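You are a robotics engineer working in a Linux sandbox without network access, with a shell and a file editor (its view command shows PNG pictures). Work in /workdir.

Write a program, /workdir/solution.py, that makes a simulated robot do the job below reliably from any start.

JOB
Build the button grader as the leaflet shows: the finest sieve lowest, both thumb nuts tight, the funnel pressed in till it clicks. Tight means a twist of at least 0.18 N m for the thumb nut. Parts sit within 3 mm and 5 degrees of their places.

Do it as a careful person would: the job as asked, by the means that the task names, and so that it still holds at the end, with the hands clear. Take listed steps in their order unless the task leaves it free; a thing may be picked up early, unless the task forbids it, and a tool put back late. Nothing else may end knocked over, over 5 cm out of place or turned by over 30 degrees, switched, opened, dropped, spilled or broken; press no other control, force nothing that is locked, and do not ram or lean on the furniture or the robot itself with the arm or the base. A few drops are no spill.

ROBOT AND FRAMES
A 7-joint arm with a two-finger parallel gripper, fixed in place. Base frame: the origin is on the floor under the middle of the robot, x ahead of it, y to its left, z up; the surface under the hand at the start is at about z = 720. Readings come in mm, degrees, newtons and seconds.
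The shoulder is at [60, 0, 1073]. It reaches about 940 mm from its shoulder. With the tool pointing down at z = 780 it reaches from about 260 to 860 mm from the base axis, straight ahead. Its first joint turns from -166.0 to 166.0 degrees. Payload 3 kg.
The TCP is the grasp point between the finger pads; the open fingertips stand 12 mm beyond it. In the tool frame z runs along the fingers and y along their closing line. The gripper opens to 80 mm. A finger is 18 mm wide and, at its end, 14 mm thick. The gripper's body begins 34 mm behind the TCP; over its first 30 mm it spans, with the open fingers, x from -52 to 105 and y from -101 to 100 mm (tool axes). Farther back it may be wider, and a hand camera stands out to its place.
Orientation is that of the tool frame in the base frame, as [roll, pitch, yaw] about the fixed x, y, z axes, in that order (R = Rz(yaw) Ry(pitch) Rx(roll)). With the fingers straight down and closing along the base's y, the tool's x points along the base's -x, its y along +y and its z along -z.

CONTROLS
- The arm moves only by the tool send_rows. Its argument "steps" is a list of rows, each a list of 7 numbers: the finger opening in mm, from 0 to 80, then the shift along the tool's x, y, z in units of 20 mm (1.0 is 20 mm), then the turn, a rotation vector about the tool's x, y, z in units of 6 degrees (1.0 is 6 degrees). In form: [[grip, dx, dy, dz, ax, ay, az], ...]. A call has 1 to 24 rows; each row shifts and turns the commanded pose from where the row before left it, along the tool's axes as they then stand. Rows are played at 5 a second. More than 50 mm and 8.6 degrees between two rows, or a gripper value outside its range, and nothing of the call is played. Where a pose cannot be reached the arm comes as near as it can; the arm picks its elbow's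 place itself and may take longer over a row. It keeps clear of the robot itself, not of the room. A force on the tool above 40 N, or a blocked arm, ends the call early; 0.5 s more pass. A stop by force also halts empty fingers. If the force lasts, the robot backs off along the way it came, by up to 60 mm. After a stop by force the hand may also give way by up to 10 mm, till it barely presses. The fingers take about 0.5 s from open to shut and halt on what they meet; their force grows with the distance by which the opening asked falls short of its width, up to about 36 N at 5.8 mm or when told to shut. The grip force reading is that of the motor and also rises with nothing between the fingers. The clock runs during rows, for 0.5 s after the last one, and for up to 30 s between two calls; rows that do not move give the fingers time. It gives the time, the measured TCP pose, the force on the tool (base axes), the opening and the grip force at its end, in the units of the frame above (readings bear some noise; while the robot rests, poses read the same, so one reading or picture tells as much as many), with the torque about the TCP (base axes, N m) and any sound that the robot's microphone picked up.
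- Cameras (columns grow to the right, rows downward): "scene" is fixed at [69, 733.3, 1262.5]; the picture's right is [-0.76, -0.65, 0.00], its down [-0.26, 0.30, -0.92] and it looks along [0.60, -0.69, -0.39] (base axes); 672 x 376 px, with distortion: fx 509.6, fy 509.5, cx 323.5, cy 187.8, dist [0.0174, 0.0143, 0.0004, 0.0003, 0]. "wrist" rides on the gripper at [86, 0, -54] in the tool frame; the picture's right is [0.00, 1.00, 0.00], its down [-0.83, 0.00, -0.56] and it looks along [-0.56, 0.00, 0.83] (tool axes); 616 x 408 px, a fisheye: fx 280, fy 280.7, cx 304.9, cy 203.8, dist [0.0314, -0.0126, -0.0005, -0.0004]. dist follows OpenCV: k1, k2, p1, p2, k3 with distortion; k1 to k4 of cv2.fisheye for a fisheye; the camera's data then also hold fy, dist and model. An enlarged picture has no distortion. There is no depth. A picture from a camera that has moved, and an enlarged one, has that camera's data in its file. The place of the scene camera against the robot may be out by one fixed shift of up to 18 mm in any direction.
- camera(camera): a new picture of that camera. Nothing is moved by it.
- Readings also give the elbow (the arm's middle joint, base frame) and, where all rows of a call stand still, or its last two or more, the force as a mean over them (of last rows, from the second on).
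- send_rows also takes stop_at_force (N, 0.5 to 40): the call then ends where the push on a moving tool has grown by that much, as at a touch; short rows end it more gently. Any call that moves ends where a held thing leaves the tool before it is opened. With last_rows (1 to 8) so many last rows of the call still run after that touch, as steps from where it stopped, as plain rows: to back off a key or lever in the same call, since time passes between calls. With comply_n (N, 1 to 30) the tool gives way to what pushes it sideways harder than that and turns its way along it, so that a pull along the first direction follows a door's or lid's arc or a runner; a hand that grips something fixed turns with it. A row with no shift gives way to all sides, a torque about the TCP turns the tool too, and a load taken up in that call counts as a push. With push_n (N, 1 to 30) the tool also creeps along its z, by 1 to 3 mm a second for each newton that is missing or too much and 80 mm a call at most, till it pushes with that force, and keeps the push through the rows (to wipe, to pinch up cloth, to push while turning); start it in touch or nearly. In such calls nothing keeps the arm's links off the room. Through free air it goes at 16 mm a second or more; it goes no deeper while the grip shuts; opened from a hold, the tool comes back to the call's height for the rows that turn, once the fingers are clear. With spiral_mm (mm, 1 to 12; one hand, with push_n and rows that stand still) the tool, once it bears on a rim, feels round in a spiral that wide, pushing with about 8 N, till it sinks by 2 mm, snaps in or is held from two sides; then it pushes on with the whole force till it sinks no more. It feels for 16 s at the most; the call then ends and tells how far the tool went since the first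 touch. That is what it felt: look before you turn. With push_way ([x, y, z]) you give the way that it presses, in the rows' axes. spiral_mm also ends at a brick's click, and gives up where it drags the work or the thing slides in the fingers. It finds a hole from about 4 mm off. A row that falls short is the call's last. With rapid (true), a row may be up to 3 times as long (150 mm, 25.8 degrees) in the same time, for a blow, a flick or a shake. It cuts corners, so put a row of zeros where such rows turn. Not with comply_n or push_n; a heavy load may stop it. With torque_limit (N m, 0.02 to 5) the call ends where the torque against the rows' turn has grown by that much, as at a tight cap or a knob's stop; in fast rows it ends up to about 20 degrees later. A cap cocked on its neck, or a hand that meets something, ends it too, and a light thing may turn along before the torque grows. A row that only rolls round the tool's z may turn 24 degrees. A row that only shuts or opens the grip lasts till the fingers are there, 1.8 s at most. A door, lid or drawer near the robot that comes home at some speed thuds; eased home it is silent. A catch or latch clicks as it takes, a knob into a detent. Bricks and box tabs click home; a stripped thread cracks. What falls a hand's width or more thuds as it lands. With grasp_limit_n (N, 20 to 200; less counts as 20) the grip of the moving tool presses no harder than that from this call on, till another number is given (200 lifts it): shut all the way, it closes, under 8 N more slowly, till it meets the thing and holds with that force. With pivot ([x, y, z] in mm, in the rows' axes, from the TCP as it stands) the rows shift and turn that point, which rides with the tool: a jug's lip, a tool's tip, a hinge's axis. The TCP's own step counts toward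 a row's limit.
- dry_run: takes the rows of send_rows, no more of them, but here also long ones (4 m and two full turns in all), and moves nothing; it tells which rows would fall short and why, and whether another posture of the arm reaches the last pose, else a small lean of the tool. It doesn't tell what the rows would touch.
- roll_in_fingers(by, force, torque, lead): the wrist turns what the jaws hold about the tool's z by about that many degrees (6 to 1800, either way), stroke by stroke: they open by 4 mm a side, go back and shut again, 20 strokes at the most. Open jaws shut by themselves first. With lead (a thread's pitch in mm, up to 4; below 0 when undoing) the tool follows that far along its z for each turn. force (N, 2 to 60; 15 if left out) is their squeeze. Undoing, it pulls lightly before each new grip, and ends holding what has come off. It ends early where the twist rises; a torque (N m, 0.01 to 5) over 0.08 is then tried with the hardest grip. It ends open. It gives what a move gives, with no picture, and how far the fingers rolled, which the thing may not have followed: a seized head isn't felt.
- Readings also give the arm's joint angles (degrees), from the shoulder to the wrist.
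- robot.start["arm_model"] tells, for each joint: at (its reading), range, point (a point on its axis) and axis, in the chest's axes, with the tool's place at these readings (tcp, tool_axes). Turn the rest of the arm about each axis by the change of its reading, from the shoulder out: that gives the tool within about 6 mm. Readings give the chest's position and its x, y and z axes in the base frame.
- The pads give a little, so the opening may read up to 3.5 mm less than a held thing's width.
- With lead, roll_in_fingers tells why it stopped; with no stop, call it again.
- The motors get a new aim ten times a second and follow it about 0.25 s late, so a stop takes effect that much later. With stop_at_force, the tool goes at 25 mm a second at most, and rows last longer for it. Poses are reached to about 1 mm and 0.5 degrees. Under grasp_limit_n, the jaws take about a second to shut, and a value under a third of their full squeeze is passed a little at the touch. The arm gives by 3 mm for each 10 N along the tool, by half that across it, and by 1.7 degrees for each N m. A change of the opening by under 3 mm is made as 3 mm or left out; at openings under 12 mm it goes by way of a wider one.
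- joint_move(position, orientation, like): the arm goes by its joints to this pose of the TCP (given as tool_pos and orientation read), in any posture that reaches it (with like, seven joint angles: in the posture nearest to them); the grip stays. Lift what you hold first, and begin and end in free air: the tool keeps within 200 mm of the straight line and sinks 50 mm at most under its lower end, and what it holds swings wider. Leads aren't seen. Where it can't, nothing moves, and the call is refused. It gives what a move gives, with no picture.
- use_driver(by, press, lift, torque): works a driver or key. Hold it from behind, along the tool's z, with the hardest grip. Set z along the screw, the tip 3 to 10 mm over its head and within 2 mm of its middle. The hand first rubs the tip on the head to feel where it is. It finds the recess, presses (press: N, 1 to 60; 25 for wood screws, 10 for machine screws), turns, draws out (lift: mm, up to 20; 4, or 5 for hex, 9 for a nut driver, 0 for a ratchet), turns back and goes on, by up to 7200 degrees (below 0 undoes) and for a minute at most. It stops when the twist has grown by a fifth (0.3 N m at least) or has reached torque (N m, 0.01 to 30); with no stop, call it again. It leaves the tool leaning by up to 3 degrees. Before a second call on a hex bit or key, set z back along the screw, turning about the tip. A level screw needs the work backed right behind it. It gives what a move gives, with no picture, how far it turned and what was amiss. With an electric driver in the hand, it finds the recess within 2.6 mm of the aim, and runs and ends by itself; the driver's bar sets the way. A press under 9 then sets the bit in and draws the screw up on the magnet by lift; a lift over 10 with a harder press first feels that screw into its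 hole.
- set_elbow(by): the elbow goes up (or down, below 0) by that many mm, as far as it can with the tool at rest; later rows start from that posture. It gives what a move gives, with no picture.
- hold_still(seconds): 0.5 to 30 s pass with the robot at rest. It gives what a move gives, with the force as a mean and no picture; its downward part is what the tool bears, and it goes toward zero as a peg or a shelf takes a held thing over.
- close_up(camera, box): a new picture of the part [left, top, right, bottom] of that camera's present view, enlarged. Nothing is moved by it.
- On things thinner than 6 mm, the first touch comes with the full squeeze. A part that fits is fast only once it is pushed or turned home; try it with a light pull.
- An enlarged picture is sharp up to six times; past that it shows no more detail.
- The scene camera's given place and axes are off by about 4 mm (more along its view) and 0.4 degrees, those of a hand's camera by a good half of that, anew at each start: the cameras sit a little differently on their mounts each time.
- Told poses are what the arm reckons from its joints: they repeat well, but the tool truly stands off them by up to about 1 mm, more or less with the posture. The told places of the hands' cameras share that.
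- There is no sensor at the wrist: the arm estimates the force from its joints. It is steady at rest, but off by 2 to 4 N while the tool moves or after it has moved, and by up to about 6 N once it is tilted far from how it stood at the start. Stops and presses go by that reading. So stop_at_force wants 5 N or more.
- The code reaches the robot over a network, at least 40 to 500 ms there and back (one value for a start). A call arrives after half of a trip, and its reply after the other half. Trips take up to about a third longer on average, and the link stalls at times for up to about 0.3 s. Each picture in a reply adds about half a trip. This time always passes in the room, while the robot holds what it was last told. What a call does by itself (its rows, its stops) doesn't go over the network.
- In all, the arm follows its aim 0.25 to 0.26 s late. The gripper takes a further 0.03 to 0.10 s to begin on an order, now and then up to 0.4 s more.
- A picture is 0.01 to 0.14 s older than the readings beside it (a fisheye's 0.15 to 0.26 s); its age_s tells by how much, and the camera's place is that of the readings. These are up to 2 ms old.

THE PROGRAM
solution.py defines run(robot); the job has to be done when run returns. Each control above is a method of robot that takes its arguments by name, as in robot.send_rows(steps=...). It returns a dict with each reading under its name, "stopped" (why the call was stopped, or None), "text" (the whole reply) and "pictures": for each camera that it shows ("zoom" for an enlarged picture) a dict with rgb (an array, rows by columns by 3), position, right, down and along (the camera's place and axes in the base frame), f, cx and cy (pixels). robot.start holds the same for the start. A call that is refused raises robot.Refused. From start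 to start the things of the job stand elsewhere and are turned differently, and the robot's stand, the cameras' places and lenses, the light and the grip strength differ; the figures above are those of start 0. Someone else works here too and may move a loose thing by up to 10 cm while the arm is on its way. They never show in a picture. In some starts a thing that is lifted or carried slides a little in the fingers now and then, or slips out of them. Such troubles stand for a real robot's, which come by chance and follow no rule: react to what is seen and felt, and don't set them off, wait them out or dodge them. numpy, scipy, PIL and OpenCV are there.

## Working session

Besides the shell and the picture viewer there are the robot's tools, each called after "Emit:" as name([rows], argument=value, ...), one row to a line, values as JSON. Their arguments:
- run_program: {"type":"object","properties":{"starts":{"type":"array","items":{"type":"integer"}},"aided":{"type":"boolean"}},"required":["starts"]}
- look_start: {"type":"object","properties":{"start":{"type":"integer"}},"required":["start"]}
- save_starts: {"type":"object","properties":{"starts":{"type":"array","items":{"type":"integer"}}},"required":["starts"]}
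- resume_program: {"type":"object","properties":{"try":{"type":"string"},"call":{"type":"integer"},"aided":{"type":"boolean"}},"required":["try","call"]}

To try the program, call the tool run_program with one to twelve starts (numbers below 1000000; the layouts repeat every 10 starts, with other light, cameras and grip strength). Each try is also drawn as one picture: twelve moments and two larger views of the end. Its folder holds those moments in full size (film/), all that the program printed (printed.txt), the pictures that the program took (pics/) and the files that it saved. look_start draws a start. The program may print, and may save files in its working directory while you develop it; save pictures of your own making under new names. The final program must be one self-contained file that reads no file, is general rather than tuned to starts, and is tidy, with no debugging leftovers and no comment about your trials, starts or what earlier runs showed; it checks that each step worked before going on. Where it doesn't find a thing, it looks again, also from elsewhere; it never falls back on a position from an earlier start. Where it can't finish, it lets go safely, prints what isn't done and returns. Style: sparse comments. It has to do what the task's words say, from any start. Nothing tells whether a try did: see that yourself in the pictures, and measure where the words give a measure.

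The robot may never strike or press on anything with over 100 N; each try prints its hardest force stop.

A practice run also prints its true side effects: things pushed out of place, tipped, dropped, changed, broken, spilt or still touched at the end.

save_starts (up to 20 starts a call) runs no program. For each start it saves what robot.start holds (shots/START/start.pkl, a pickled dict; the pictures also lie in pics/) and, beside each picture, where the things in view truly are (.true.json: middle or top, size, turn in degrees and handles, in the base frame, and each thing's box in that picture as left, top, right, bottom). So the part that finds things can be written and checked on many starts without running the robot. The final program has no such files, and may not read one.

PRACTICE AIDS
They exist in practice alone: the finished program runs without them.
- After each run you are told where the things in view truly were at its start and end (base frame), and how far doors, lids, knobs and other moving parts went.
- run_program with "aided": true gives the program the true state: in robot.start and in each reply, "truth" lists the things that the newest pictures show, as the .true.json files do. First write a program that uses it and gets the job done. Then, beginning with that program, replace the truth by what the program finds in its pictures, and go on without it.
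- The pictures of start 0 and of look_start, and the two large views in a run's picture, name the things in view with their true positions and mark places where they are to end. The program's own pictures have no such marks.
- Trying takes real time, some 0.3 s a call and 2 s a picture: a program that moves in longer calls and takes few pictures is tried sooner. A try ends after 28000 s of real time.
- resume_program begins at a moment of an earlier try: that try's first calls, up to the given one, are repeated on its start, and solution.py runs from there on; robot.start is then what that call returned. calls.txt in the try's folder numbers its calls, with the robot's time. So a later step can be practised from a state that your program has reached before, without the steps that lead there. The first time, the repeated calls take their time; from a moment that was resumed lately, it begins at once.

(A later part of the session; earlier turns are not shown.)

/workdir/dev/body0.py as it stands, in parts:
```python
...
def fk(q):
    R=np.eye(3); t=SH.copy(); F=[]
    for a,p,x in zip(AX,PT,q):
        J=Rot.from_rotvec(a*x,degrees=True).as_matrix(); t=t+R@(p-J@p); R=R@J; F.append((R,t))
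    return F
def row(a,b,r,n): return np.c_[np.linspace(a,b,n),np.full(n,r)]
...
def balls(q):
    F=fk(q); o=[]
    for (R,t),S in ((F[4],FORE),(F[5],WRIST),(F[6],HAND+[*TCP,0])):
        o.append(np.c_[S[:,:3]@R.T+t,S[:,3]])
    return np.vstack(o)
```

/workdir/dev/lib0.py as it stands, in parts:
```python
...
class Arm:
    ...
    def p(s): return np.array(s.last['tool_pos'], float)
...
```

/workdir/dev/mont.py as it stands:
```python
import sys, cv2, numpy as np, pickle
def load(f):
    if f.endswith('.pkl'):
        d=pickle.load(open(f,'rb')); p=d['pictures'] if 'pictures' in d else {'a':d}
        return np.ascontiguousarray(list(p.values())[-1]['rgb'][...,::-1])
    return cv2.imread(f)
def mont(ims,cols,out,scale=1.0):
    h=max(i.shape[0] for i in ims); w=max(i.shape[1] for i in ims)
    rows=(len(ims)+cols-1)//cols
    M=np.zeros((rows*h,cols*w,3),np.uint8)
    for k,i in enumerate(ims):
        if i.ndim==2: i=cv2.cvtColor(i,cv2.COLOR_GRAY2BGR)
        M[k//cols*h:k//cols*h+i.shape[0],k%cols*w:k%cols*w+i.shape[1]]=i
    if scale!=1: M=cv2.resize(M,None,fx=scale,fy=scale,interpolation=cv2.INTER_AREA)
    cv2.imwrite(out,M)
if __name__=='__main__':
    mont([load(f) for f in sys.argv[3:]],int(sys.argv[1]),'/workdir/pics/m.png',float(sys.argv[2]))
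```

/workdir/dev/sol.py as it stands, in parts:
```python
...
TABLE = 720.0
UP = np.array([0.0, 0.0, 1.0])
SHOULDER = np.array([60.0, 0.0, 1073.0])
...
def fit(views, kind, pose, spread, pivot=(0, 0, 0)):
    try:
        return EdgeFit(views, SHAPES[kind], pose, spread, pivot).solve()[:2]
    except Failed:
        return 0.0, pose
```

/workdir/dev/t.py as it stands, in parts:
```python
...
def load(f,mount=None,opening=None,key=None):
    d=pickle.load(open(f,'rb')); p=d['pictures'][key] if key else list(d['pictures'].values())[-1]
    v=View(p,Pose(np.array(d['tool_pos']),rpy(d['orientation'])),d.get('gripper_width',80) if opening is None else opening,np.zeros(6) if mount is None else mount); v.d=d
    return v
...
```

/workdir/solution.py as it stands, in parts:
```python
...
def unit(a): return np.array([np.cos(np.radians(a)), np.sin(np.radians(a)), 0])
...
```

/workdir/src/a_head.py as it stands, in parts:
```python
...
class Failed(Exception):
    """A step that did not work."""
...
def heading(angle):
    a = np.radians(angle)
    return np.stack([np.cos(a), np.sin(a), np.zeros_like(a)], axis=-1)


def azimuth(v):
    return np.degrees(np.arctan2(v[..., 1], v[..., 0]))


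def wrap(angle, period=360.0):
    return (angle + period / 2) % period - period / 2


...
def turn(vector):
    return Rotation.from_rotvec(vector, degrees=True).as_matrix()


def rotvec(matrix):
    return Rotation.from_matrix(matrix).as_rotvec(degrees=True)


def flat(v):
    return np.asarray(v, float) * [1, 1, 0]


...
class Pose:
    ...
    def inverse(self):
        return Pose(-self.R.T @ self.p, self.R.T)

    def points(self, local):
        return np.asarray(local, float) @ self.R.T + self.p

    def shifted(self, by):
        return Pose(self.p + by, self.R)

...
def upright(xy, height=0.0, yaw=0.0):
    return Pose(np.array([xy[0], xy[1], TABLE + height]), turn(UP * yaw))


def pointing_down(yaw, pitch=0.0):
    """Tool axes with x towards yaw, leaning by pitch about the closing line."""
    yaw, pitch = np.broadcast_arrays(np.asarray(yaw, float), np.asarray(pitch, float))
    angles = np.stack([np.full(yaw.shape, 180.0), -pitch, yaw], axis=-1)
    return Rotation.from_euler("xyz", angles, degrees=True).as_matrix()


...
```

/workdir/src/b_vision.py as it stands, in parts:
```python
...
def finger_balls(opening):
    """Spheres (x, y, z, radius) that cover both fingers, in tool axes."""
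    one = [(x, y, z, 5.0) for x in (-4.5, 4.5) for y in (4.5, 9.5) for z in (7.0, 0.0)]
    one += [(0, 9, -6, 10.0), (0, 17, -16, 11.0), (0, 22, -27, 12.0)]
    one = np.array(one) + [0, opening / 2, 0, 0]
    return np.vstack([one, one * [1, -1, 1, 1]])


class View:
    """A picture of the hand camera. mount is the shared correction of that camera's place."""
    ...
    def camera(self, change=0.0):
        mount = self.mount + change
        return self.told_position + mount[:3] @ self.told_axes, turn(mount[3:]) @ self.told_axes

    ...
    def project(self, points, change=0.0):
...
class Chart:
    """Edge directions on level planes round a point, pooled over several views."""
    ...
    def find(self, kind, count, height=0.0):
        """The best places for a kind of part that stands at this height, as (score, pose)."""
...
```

View /workdir/pics/m.png

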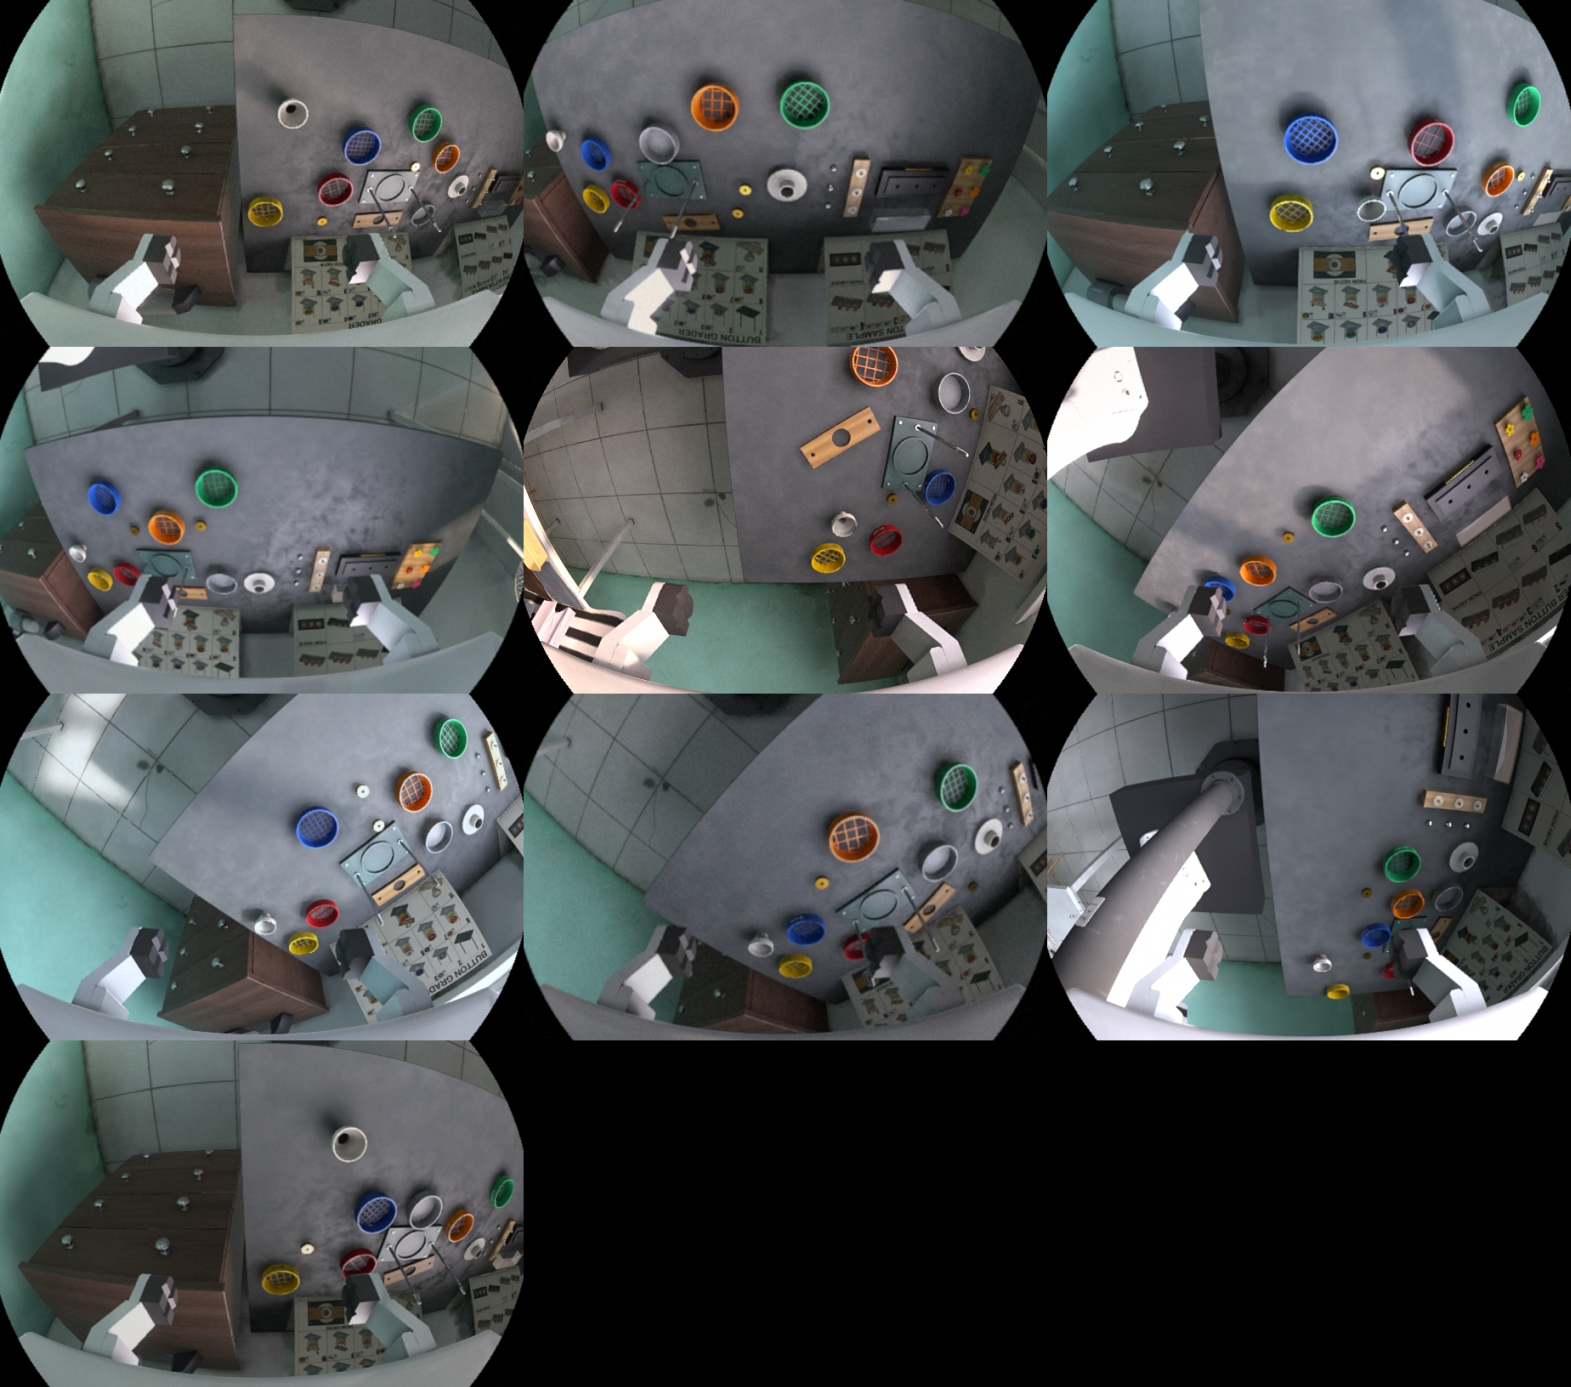

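```bash
cd /workdir; python -c "
import pickle,numpy as np,json,glob
np.set_printoptions(precision=0,suppress=True)
for s in range(10):
    d=pickle.load(open(f'shots/{s}/start.pkl','rb')); p=d['pictures']['scene']
    P=np.array(p['position']);a=np.array(p['along']); X=P+a*(720-P[2])/a[2]
    T=[]
    for f in glob.glob(f'shots/{s}/pics/*.true.json'):
        dd=json.load(open(f)); L=dd if isinstance(dd,list) else dd.get('things',dd)
        T+=[t['centre'] for t in L]
    m=np.mean(T,0)
    az=lambda v: round(np.degrees(np.arctan2(v[1],v[0]-60)))
    print(s,P,X,az(X),'kit',m,az(m),'tool',np.array(d['tool_pos']),np.array(d['orientation']),np.array(d['joint angles']),np.array(d['chest position']))
print(d.keys())
"; cat runs/011_start0/calls.txt | tail -5; tail -c 1500 runs/011_start0/printed.txt
```

```text
0 [  69.  733. 1262.] [ 895. -221.  720.] -15 kit [668.  72. 733.] 7 tool [ 413. -251. 1141.] [180.   0. 180.] [-14. -24. -19. 132.  -8.  71. -29.] [  -0.    0. 1073.]
1 [  305. -1055.  1173.] [640.  87. 720.] 9 kit [ 615. -199.  732.] -20 tool [ 411.   32. 1111.] [ 180.   -0. -180.] [  3. -37.   2. 147.   1.  70.   4.] [   0.   -0. 1073.]
2 [ -87. -534. 1157.] [897. 468. 720.] 29 kit [630. 202. 733.] 20 tool [ 428.  -80. 1049.] [-180.    0.  180.] [-11. -29.  -1. 151.  -0.  58. -12.] [   0.    0. 1073.]
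3 [  86. -592. 1255.] [795. 463. 720.] 32 kit [644. 100. 733.] 10 tool [ 300.  382. 1141.] [ 180.    0. -180.] [ 56. -19.   1. 129.   0.  70.  58.] [  -0.   -0. 1073.]
4 [-422.  324. 1202.] [713. 805. 720.] 51 kit [370. 626. 733.] 64 tool [ 327.  358. 1146.] [ 180.    0. -180.] [ 52. -20.   1. 129.   0.  71.  53.] [   0.    0. 1073.]
5 [1061. -422. 1226.] [452. 459. 720.] 49 kit [605. 280. 733.] 27 tool [ 137.  389. 1097.] [ 180.    0. -180.] [ 78. -28.   1. 143.   1.  65.  78.] [  -0.   -0. 1073.]
6 [-347.  714. 1132.] [987. 236. 720.] 14 kit [534. 420. 733.] 42 tool [ 355.  132. 1135.] [180.  -0. 180.] [ 29. -43.  -4. 148.  -2.  75.  27.] [   0.    0. 1073.]
7 [ 950. -403. 1266.] [454. 565. 720.] 55 kit [599. 358. 733.] 34 tool [ 351.  137. 1048.] [-180.    0. -180.] [ 24. -40.   1. 159.   1.  61.  25.] [  -0.   -0. 1073.]
8 [1117.  307. 1239.] [113. 615. 720.] 85 kit [255. 589. 733.] 72 tool [-204.  334. 1128.] [-180.    0. -180.] [ 68. -39.  49. 133.  29.  77. 103.] [  -0.    0. 1073.]
9 [ 198.  962. 1165.] [ 870. -112.  720.] -8 kit [674. 168. 733.] 15 tool [ 427. -168. 1059.] [180.   0. 180.] [-13. -25. -11. 146.  -5.  59. -20.] [  -0.    0. 1073.]
dict_keys(['stopped', 'text', 'clock', 'tool_pos', 'orientation', 'ft_force', 'wrist_torque', 'gripper_width', 'gripper_force', 'joint angles', 'elbow', 'chest position', 'chest axes', 'pictures', 'arm_model'])
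239 444.3 s send_rows
240 445.6 s hold_still
241 445.8 s camera
242 446.2 s close_up
243 447.6 s hold_still
per_force: 35.7 | stops so far: 5, the hardest at 44 N
   TRUTH [([695.0, 109.0, 906.0], 0, 30.0, [885.0, 928.0])]
dict_keys(['stopped', 'text', 'clock', 'tool_pos', 'orientation', 'ft_force', 'mean force', 'wrist_torque', 'gripper_width', 'gripper_force', 'joint angles', 'elbow', "joints allow a turn about the tool's z of", 'chest position', 'chest axes', 'stops so far', 'truth', 'pictures'])
   TRUTH [([695.0, 109.0, 906.0], 0, 30.0, [885.0, 928.0])]
go [697.6 107.9 924.6] err [ 0.4 -0.3 -2.6] rot [ 0.3 -0.5  0. ] F [-1.0, -0.1, 7.2] w 56.9 36.0 stopped in row 1: the force on the tool changed by as much as was asked; the commanded pose now lies on the row's line, as far along as the tool got t 441.1
   TRUTH [([696.0, 109.0, 907.0], 0, 30.0, [885.0, 928.0])]
  >> clock: 441.1 | tool_pos: [698.0, 107.6, 922.0] | orientation: [179.7, 0.5, 180.0] | ft_force: [-1.0, -0.1, 7.2] | wrist_torque: [0.18, 0.42, 0.01] | gripper_width: 56.9 | gripper_force: 36.0 | stops so far: 5, the hardest at 44 N | stopped in row 1: the force on the tool changed by as much as was asked; the commanded pose now lies on the row's line, as far along as the tool got
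go [698.  107.6 922. ] err [-0.1  0.   0. ] rot [ 0.   0.1 -0. ] F [0.6, 0.6, 0.8] w 76.0 0.0 None t 443.1
go [695.4 107.8 990. ] err [ -1.26   0.5  -18.  ] rot [-0.3  0.4  0. ] F [1.8, -0.5, -0.9] w 76.0 0.0 None t 444.3
   TRUTH [([695.0, 109.0, 906.0], 0, 30.0, [885.0, 928.0])]
   TRUTH [([695.0, 109.0, 881.0], 0, 106.0, [864.0, 898.0])]
```

```bash
cd /workdir; python - <<'E'
import json
d=json.load(open('shots/0/pics/000_scene.true.json'))
L=d if isinstance(d,list) else d.get('things',d)
for t in L[:3]+L[7:9]: print(t)
E
cat > src/c_motion.py <<'E'


# ---------------------------------------------------------------- the arm and the room it needs

def ball_row(a, b, radius, count):
    return np.c_[np.linspace(a, b, count), np.full(count, radius)]


FOREARM_BALLS = np.vstack([ball_row((0, -10, 0), (0, 82, 0), 53, 5), ball_row((0, 82, -40), (0, 60, -200), 40, 5),
                           ball_row((0, 20, -220), (0, 0, -320), 60, 3)])
WRIST_BALLS = np.vstack([ball_row((-88, 0, -45), (-88, 0, 72), 49, 6), ball_row((-30, 0, -5), (-60, 0, -15), 52, 2)])
HAND_BALLS = np.vstack([ball_row((0, -80, -55), (0, 80, -55), 23, 13), ball_row((0, -80, -90), (0, 85, -90), 26, 9),
                        ball_row((40, -40, -128), (54, -54, -128), 27, 2), ball_row((40, 0, -95), (75, 0, -80), 10, 4),
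                        ball_row((91, 0, -62), (91, 0, -76), 20, 2), ball_row((-38, -8, -64), (-38, 8, -64), 19, 2),
                        ball_row((-38, -8, -88), (-38, 8, -88), 19, 2)])
UPPER_ARM, FOREARM, LONGEST_REACH = 326.6, 392.8, 712.0
ROLL_RANGE = (-198.0, 108.0)


def arm_balls(p, R, opening):
    """Spheres round the fingers, hand, wrist and forearm at n tool poses, and the reach left over."""
    z = R[..., 2]
    flange = p - 207 * z
    back = inward = unit(flat(SHOULDER - flange))
    for _ in range(3):
        lead = back + 0.15 * inward
        offset = unit(lead - (lead * z).sum(axis=-1, keepdims=True) * z)
        wrist = flange + 88 * offset
        reach = np.linalg.norm(SHOULDER - wrist, axis=-1)
        corner = (FOREARM ** 2 + reach ** 2 - UPPER_ARM ** 2) / (2 * FOREARM * reach)
        slope = np.arcsin((SHOULDER - wrist)[:, 2] / reach) + np.arccos(corner.clip(-1, 1)) + np.radians(12.1)
        back = unit(flat(SHOULDER - wrist)) * np.cos(slope)[:, None] + UP * np.sin(slope)[:, None]
    side = np.cross(z, offset)
    links = ((p, R, np.vstack([finger_balls(opening), HAND_BALLS])),
             (wrist, np.stack([offset, side, z], axis=-1), WRIST_BALLS),
             (wrist, np.stack([np.cross(back, side), side, -back], axis=-1), FOREARM_BALLS))
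    centres = np.concatenate([origin[:, None] + balls[:, :3] @ axes.swapaxes(1, 2) for origin, axes, balls in links], 1)
    return centres, np.concatenate([balls[:, 3] for _, _, balls in links]), LONGEST_REACH - reach


def polar(p, R):
    """Tool poses as azimuth, radius and height about the shoulder, two angles of lean, and roll."""
    angle = azimuth(p - SHOULDER)
    local = turn(-angle[..., None] * UP) @ R
    axis = np.cross(-UP, local[..., 2])
    lean = unit(axis) * np.degrees(np.arccos((-local[..., 2, 2:]).clip(-1, 1)))
    roll = wrap(225 - azimuth((turn(-lean) @ local)[..., 0])) - 45
    return np.stack([angle, np.linalg.norm(flat(p - SHOULDER), axis=-1), p[..., 2], lean[..., 0], lean[..., 1], roll], -1)


def from_polar(c):
    c = np.asarray(c, float)
    p = flat(SHOULDER) + heading(c[..., 0]) * c[..., 1:2] + UP * c[..., 2:3]
    return p, turn(c[..., :1] * UP) @ turn(c[..., 3:] * [1, 1, 0]) @ pointing_down(180 - c[..., 5])


def eased(count):
    """Fractions of a way that start and end gently."""
    steps = np.minimum(np.minimum(np.arange(count) + 1, count - np.arange(count)), 3)
    return np.cumsum(steps) / steps.sum()


def swing(start, goal):
    """Tool poses from start to goal round the shoulder, one for each row."""
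    a, b = polar(start.p, start.R), polar(goal.p, goal.R)
    change = b - a
    way = np.linalg.norm([np.radians(change[0]) * max(a[1], b[1]), change[1], change[2]])
    angle = abs(change[0] - change[5]) + np.linalg.norm(change[3:5])
    return from_polar(a + eased(int(max(way / 42, angle / 7.5)) + 3)[:, None] * change)


class Room:
    """What stands on and round the table: upright blocks with round corners, and loose points."""

    def __init__(self, blocks, cloud=None):
        self.blocks, self.cloud = blocks, cloud

    def gaps(self, centres, radii):
        gap = np.full(centres.shape[:-1], 99.0)
        for pose, half, corner, top in self.blocks:
            local = (centres - pose.p)[..., :2] @ turn(UP * pose.yaw)[:2, :2]
            beside = np.linalg.norm(np.maximum(abs(local) - half, 0), axis=-1) - corner
            gap = np.minimum(gap, np.hypot(np.maximum(beside, 0), np.maximum(centres[..., 2] - pose.p[2] - top, 0)))
        if self.cloud is not None:
            gap = np.minimum(gap, self.cloud.query(centres, distance_upper_bound=99)[0])
        return gap - radii

    def clearance(self, p, R, opening, load=None):
        """The least gap that the arm leaves at each pose; below zero where it can't be there."""
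        centres, radii, spare = arm_balls(p, R, opening)
        gaps, fingers = self.gaps(centres, radii), len(finger_balls(opening))
        gaps[:, :fingers] = 2 * gaps[:, :fingers] - 2
        gaps[:, fingers:] = np.minimum(gaps, 1.5 * (centres[..., 2] - TABLE - radii))[:, fingers:]
        least = gaps.min(axis=1)
        if load is not None:
            least = np.minimum(least, self.gaps(p[:, None] + load @ R.swapaxes(1, 2), 0).min(axis=1))
        roll = polar(p, R)[:, 5]
        return np.where((spare > 0) & (roll > ROLL_RANGE[0]) & (roll < ROLL_RANGE[1]), least, -99.0)


class Arm:
    def __init__(self, robot):
        self.robot, self.state = robot, robot.start
        self.opening, self.mount = float(min(80, round(self.width))), np.zeros(6)

    @property
    def pose(self):
        R = Rotation.from_euler("xyz", self.state["orientation"], degrees=True).as_matrix()
        return Pose(np.array(self.state["tool_pos"], float), R)

    @property
    def width(self):
        return self.state["gripper_width"]

    def call(self, control, **arguments):
        """Runs a control and returns why it stopped, if it did."""
        try:
            self.state = getattr(self.robot, control)(**arguments)
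        except self.robot.Refused as refusal:
            raise Failed(f"{control} was refused: {refusal}") from None
        return self.state["stopped"]

    def follow(self, path, **options):
        while path:
            rows, here = [], self.pose
            while path and len(rows) < 24:
                step = here.inverse() @ path[0]
                share = 1 / max(1, np.linalg.norm(step.p) / 48, np.linalg.norm(rotvec(step.R)) / 8.3)
                shift, spin = step.p * share, rotvec(step.R) * share
                rows.append([self.opening, *(shift / 20).tolist(), *(spin / 6).tolist()])
                here, path = here @ Pose(shift, turn(spin)), path[share == 1:]
            if self.call("send_rows", steps=rows, **options):
                return self.state["stopped"]
        return None

    def line(self, goal, pace, **options):
        """Goes straight to goal, by pace mm in each row."""
        start = self.pose
        shift, spin = goal.p - start.p, rotvec(goal.R @ start.R.T)
        count = int(max(np.linalg.norm(shift) / pace, np.linalg.norm(spin) / 6)) + 1
        shares = eased(count + 2) if pace > 20 and count > 1 else np.arange(1, count + 1) / count
        return self.follow([Pose(start.p + s * shift, turn(s * spin) @ start.R) for s in shares], **options)

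    def move(self, goal, tolerance=3.0, pace=35):
        """Goes straight to goal through free air and makes sure of getting there."""
        for attempt in range(4):
            miss = self.pose.inverse() @ goal
            if np.linalg.norm(miss.p) < tolerance and np.linalg.norm(rotvec(miss.R)) < 0.7 * tolerance:
                return
            if self.line(goal, pace):
                raise Failed(f"the arm stopped: {self.state['stopped']}")
        if np.linalg.norm(self.pose.p - goal.p) > tolerance + 3:
            raise Failed("the arm fell short")

    def travel(self, goal, room, load=None, tolerance=3.0):
        """Rises as far as the room needs, swings over and comes down on goal."""
        start, options = self.pose, []
        for height in min(start.p[2], goal.p[2]) + np.arange(0, 420, 20):
            ends = [end.shifted(UP * max(0, height - end.p[2])) for end in (start, goal)]
            p, R = swing(*ends)
            options.append((min(room.clearance(p, R, self.opening, load).min(), 25), -height, ends[0], p, R))
            if options[-1][0] == 25:
                break
        _, _, top, p, R = max(options, key=lambda option: option[:2])
        self.move(top, tolerance=8.0)
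        if self.follow([Pose(*pose) for pose in zip(p, R)]):
            raise Failed(f"the arm stopped: {self.state['stopped']}")
        self.move(goal, tolerance)

    def grip(self, opening):
        self.opening = float(opening)
        self.call("send_rows", steps=[[self.opening, 0, 0, 0, 0, 0, 0]] * 2)

    def look(self):
        self.call("hold_still", seconds=0.5)
        return View(self.robot.camera(camera="wrist")["pictures"]["wrist"], self.pose, self.width, self.mount)

    def zoom(self, view, point, size):
        """An enlarged picture of what lies round a point in view, in a list; empty if that is out of sight."""
        limits = np.array(view.rgb.shape[1::-1])
        middle = view.project(point)
        half = np.clip(view.f[0] * size / np.linalg.norm(point - view.camera()[0]) / 2, 40, 190)
        if (middle < 10).any() or (middle > limits - 10).any():
            return []
        middle = middle.clip(half, limits - half)
        box = np.r_[middle - half, middle + half].astype(int).tolist()
        picture = self.robot.close_up(camera="wrist", box=box)["pictures"]["zoom"]
        return [View(picture, self.pose, self.width, self.mount)]
E
cat > dev/mk.py <<'E'
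"""mk.py [extra.py]: writes solution.py from src (+ a throw-away tail)"""
import sys, glob
src=''.join(open(f).read() for f in sorted(glob.glob('/workdir/src/[a-z]_*.py')))
for f in sys.argv[1:]: src+='\n\n'+open(f).read()
compile(src,'solution.py','exec')
open('/workdir/solution.py','w').write(src)
E
cat > dev/rec.py <<'E'
import pickle as _pk
_n=[0]
_init=View.__init__
def _rec(self, picture, tool, opening, mount):
    _init(self, picture, tool, opening, mount)
    self.tag=_n[0]
    _pk.dump(dict(pictures={'w':picture}, tool_pos=tool.p.tolist(), orientation=Rotation.from_matrix(tool.R).as_euler('xyz',degrees=True).tolist(), gripper_width=opening, mount=mount.copy()), open(f'v{_n[0]:03d}.pkl','wb'))
    _n[0]+=1
View.__init__=_rec
np.set_printoptions(precision=1,suppress=True,linewidth=170)
E
cat > dev/x_survey.py <<'E'
def run(robot):
    arm=Arm(robot); room=Room([(upright((0,0)),(2000,2000),0,290)])
    sc=robot.start['pictures']['scene']; P=np.array(sc['position']); a=np.array(sc['along'])
    az0=azimuth(P+a*(TABLE-P[2])/a[2]-SHOULDER)
    views=[]
    for d in (-12,12):
        arm.travel(Pose(*from_polar([az0+d,560,1090,0,0,0])),room); views.append(arm.look())
        print(arm.state['joint angles'],arm.state['clock'])
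    f=Chart(views,SHOULDER+650*heading(az0),480,1.5).find('base',14)
    r=sorted([fit(views,'base',p,(2,2,2,0,0,1.5)) for _,p in f[:3]],key=lambda r:-r[0])
    print([(round(a,2),p.p.round(),round(p.yaw)) for a,p in f[:3]],[(round(a,2),p.p.round(),round(p.yaw)) for a,p in r])
    base=r[0][1]; c=polar(base.p,pointing_down(0)); az,rad=c[:2]
    for roll in (0,90,-90):
        p,R=from_polar([az,rad-20,975,0,0,roll])
        arm.travel(Pose(p+R[:,0]*50,R),Room([])); v=arm.look(); arm.zoom(v,base.p+UP*40,260)
        print(arm.state['joint angles'],arm.state['clock'])
    for d in (-24,0,24):
        for s in (-2.5,2.5):
            arm.travel(Pose(*from_polar([az+d+s,600,1050,0,0,0])),Room([])); v=arm.look()
        print(arm.state['joint angles'],arm.state['clock'])
E
python dev/mk.py dev/rec.py dev/x_survey.py; cd dev; python - <<'E'
from t import *
import body0
for q in ([6.7,68.3,2.7,58.8,-3.0,52.5,98.1],[30,40,0,90,20,70,-60],[30,50,0,60,-25,40,-160]):
    R,t=body0.fk(q)[-1]; p=R@body0.TCP+t
    c,r,sp=arm_balls(p[None],R[None],40); W=body0.fk(q)[4]; W=W[0]@[0,82,700]+W[1]
    print(p,polar(p,R),sp,W,c[0,-9], np.abs(from_polar(polar(p,R))[1]-R).max())
E
```

```text
{'name': 'catch pan', 'centre': [799.0, 272.0, 734.0], 'size': [90.0, 90.0, 28.0], 'yaw': -90.0, 'tilt': 0, 'foot_top_z': [720.0, 748.0], 'box': [170, 244, 220, 280]}
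{'name': 'blue sieve', 'centre': [566.0, -15.0, 734.0], 'size': [90.0, 90.0, 28.0], 'yaw': 178.0, 'tilt': 0, 'foot_top_z': [720.0, 748.0], 'box': [362, 228, 408, 261]}
{'name': 'green sieve', 'centre': [498.0, 150.0, 734.0], 'size': [90.0, 90.0, 28.0], 'yaw': -178.0, 'tilt': 0, 'foot_top_z': [720.0, 748.0], 'box': [336, 273, 389, 316]}
{'name': 'clamp bar', 'centre': [820.0, 114.0, 725.0], 'size': [164.0, 54.0, 10.0], 'yaw': -89.0, 'tilt': 0, 'foot_top_z': [720.0, 730.0], 'box': [214, 214, 287, 254]}
{'name': 'thumb nut', 'centre': [811.0, -72.0, 727.0], 'size': [27.0, 26.0, 14.0], 'yaw': -84.0, 'tilt': 0, 'foot_top_z': [720.0, 734.0], 'box': [308, 200, 316, 209]}
[821.7  111.78 741.45] [  8.35 769.86 741.45   0.12  -0.46  96.94] [20.37] [719.78 177.44 947.9 ] [721.27 179.63 947.92] 8.967930564818261e-13
[579.02 364.59 861.39] [ 35.09 634.28 861.39  20.61  16.38 -44.68] [98.98] [ 568.4   382.5  1099.89] [ 567.14  379.35 1100.05] 9.22595333463505e-13
[ 823.83  408.96 1029.62] [  28.17  866.42 1029.62  -15.61  -32.4  -176.83] [22.8] [ 605.08  400.51 1126.55] [ 605.    403.16 1126.57] 8.640865800657593e-13
```

```bash
cd /workdir; python -c "
import json,glob
for s in range(10):
    T={}
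    for f in glob.glob(f'shots/{s}/pics/*.true.json'):
        d=json.load(open(f))
        L=d if isinstance(d,list) else d.get('things',d)
        for t in L: T[(t['name'],tuple(t.get('centre',t.get('top'))))]=t
    print(s,[(k[0][:6],int(t['yaw'])) for k,t in T.items()])
"
```

```text
0 [('catch ', -90), ('blue s', 178), ('green ', -178), ('yellow', 99), ('orange', -88), ('red si', -159), ('sieve ', 105), ('clamp ', -89), ('thumb ', -84), ('thumb ', 87), ('funnel', 29)]
1 [('catch ', -58), ('blue s', -40), ('green ', -127), ('yellow', 73), ('orange', -98), ('red si', -93), ('sieve ', -106), ('clamp ', 95), ('thumb ', 5), ('thumb ', -66), ('funnel', -78), ('button', -90)]
2 [('catch ', -84), ('blue s', 53), ('green ', 116), ('yellow', -130), ('orange', -64), ('red si', -105), ('sieve ', -104), ('clamp ', -85), ('thumb ', 134), ('thumb ', -74), ('funnel', 2)]
3 [('catch ', -90), ('blue s', 47), ('green ', 96), ('yellow', -91), ('orange', -90), ('red si', 119), ('sieve ', 88), ('clamp ', -89), ('thumb ', 32), ('thumb ', 73), ('funnel', -85)]
4 [('catch ', 179), ('blue s', 4), ('green ', -93), ('yellow', -121), ('orange', -5), ('red si', -48), ('sieve ', 28), ('clamp ', 125), ('thumb ', -142), ('thumb ', 121), ('funnel', -170)]
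5 [('catch ', 30), ('blue s', 15), ('green ', -104), ('yellow', -73), ('orange', 8), ('red si', -20), ('sieve ', -133), ('clamp ', -48), ('thumb ', -128), ('thumb ', 21), ('funnel', 122)]
6 [('catch ', -42), ('blue s', 125), ('green ', -122), ('yellow', 120), ('orange', -142), ('red si', 48), ('sieve ', 60), ('clamp ', -47), ('thumb ', 32), ('thumb ', 77), ('funnel', -160)]
7 [('catch ', -38), ('blue s', -56), ('green ', -144), ('yellow', -48), ('orange', 108), ('red si', 47), ('sieve ', -38), ('clamp ', -25), ('thumb ', -72), ('thumb ', -15), ('funnel', -133)]
8 [('catch ', 9), ('blue s', -21), ('green ', -76), ('yellow', -98), ('orange', 1), ('red si', -9), ('sieve ', -96), ('clamp ', -8), ('thumb ', 16), ('thumb ', -177), ('funnel', 105)]
9 [('catch ', -85), ('blue s', -128), ('green ', 20), ('yellow', -76), ('orange', 12), ('red si', 131), ('sieve ', -79), ('clamp ', 111), ('thumb ', 95), ('thumb ', -53), ('funnel', -66)]
```

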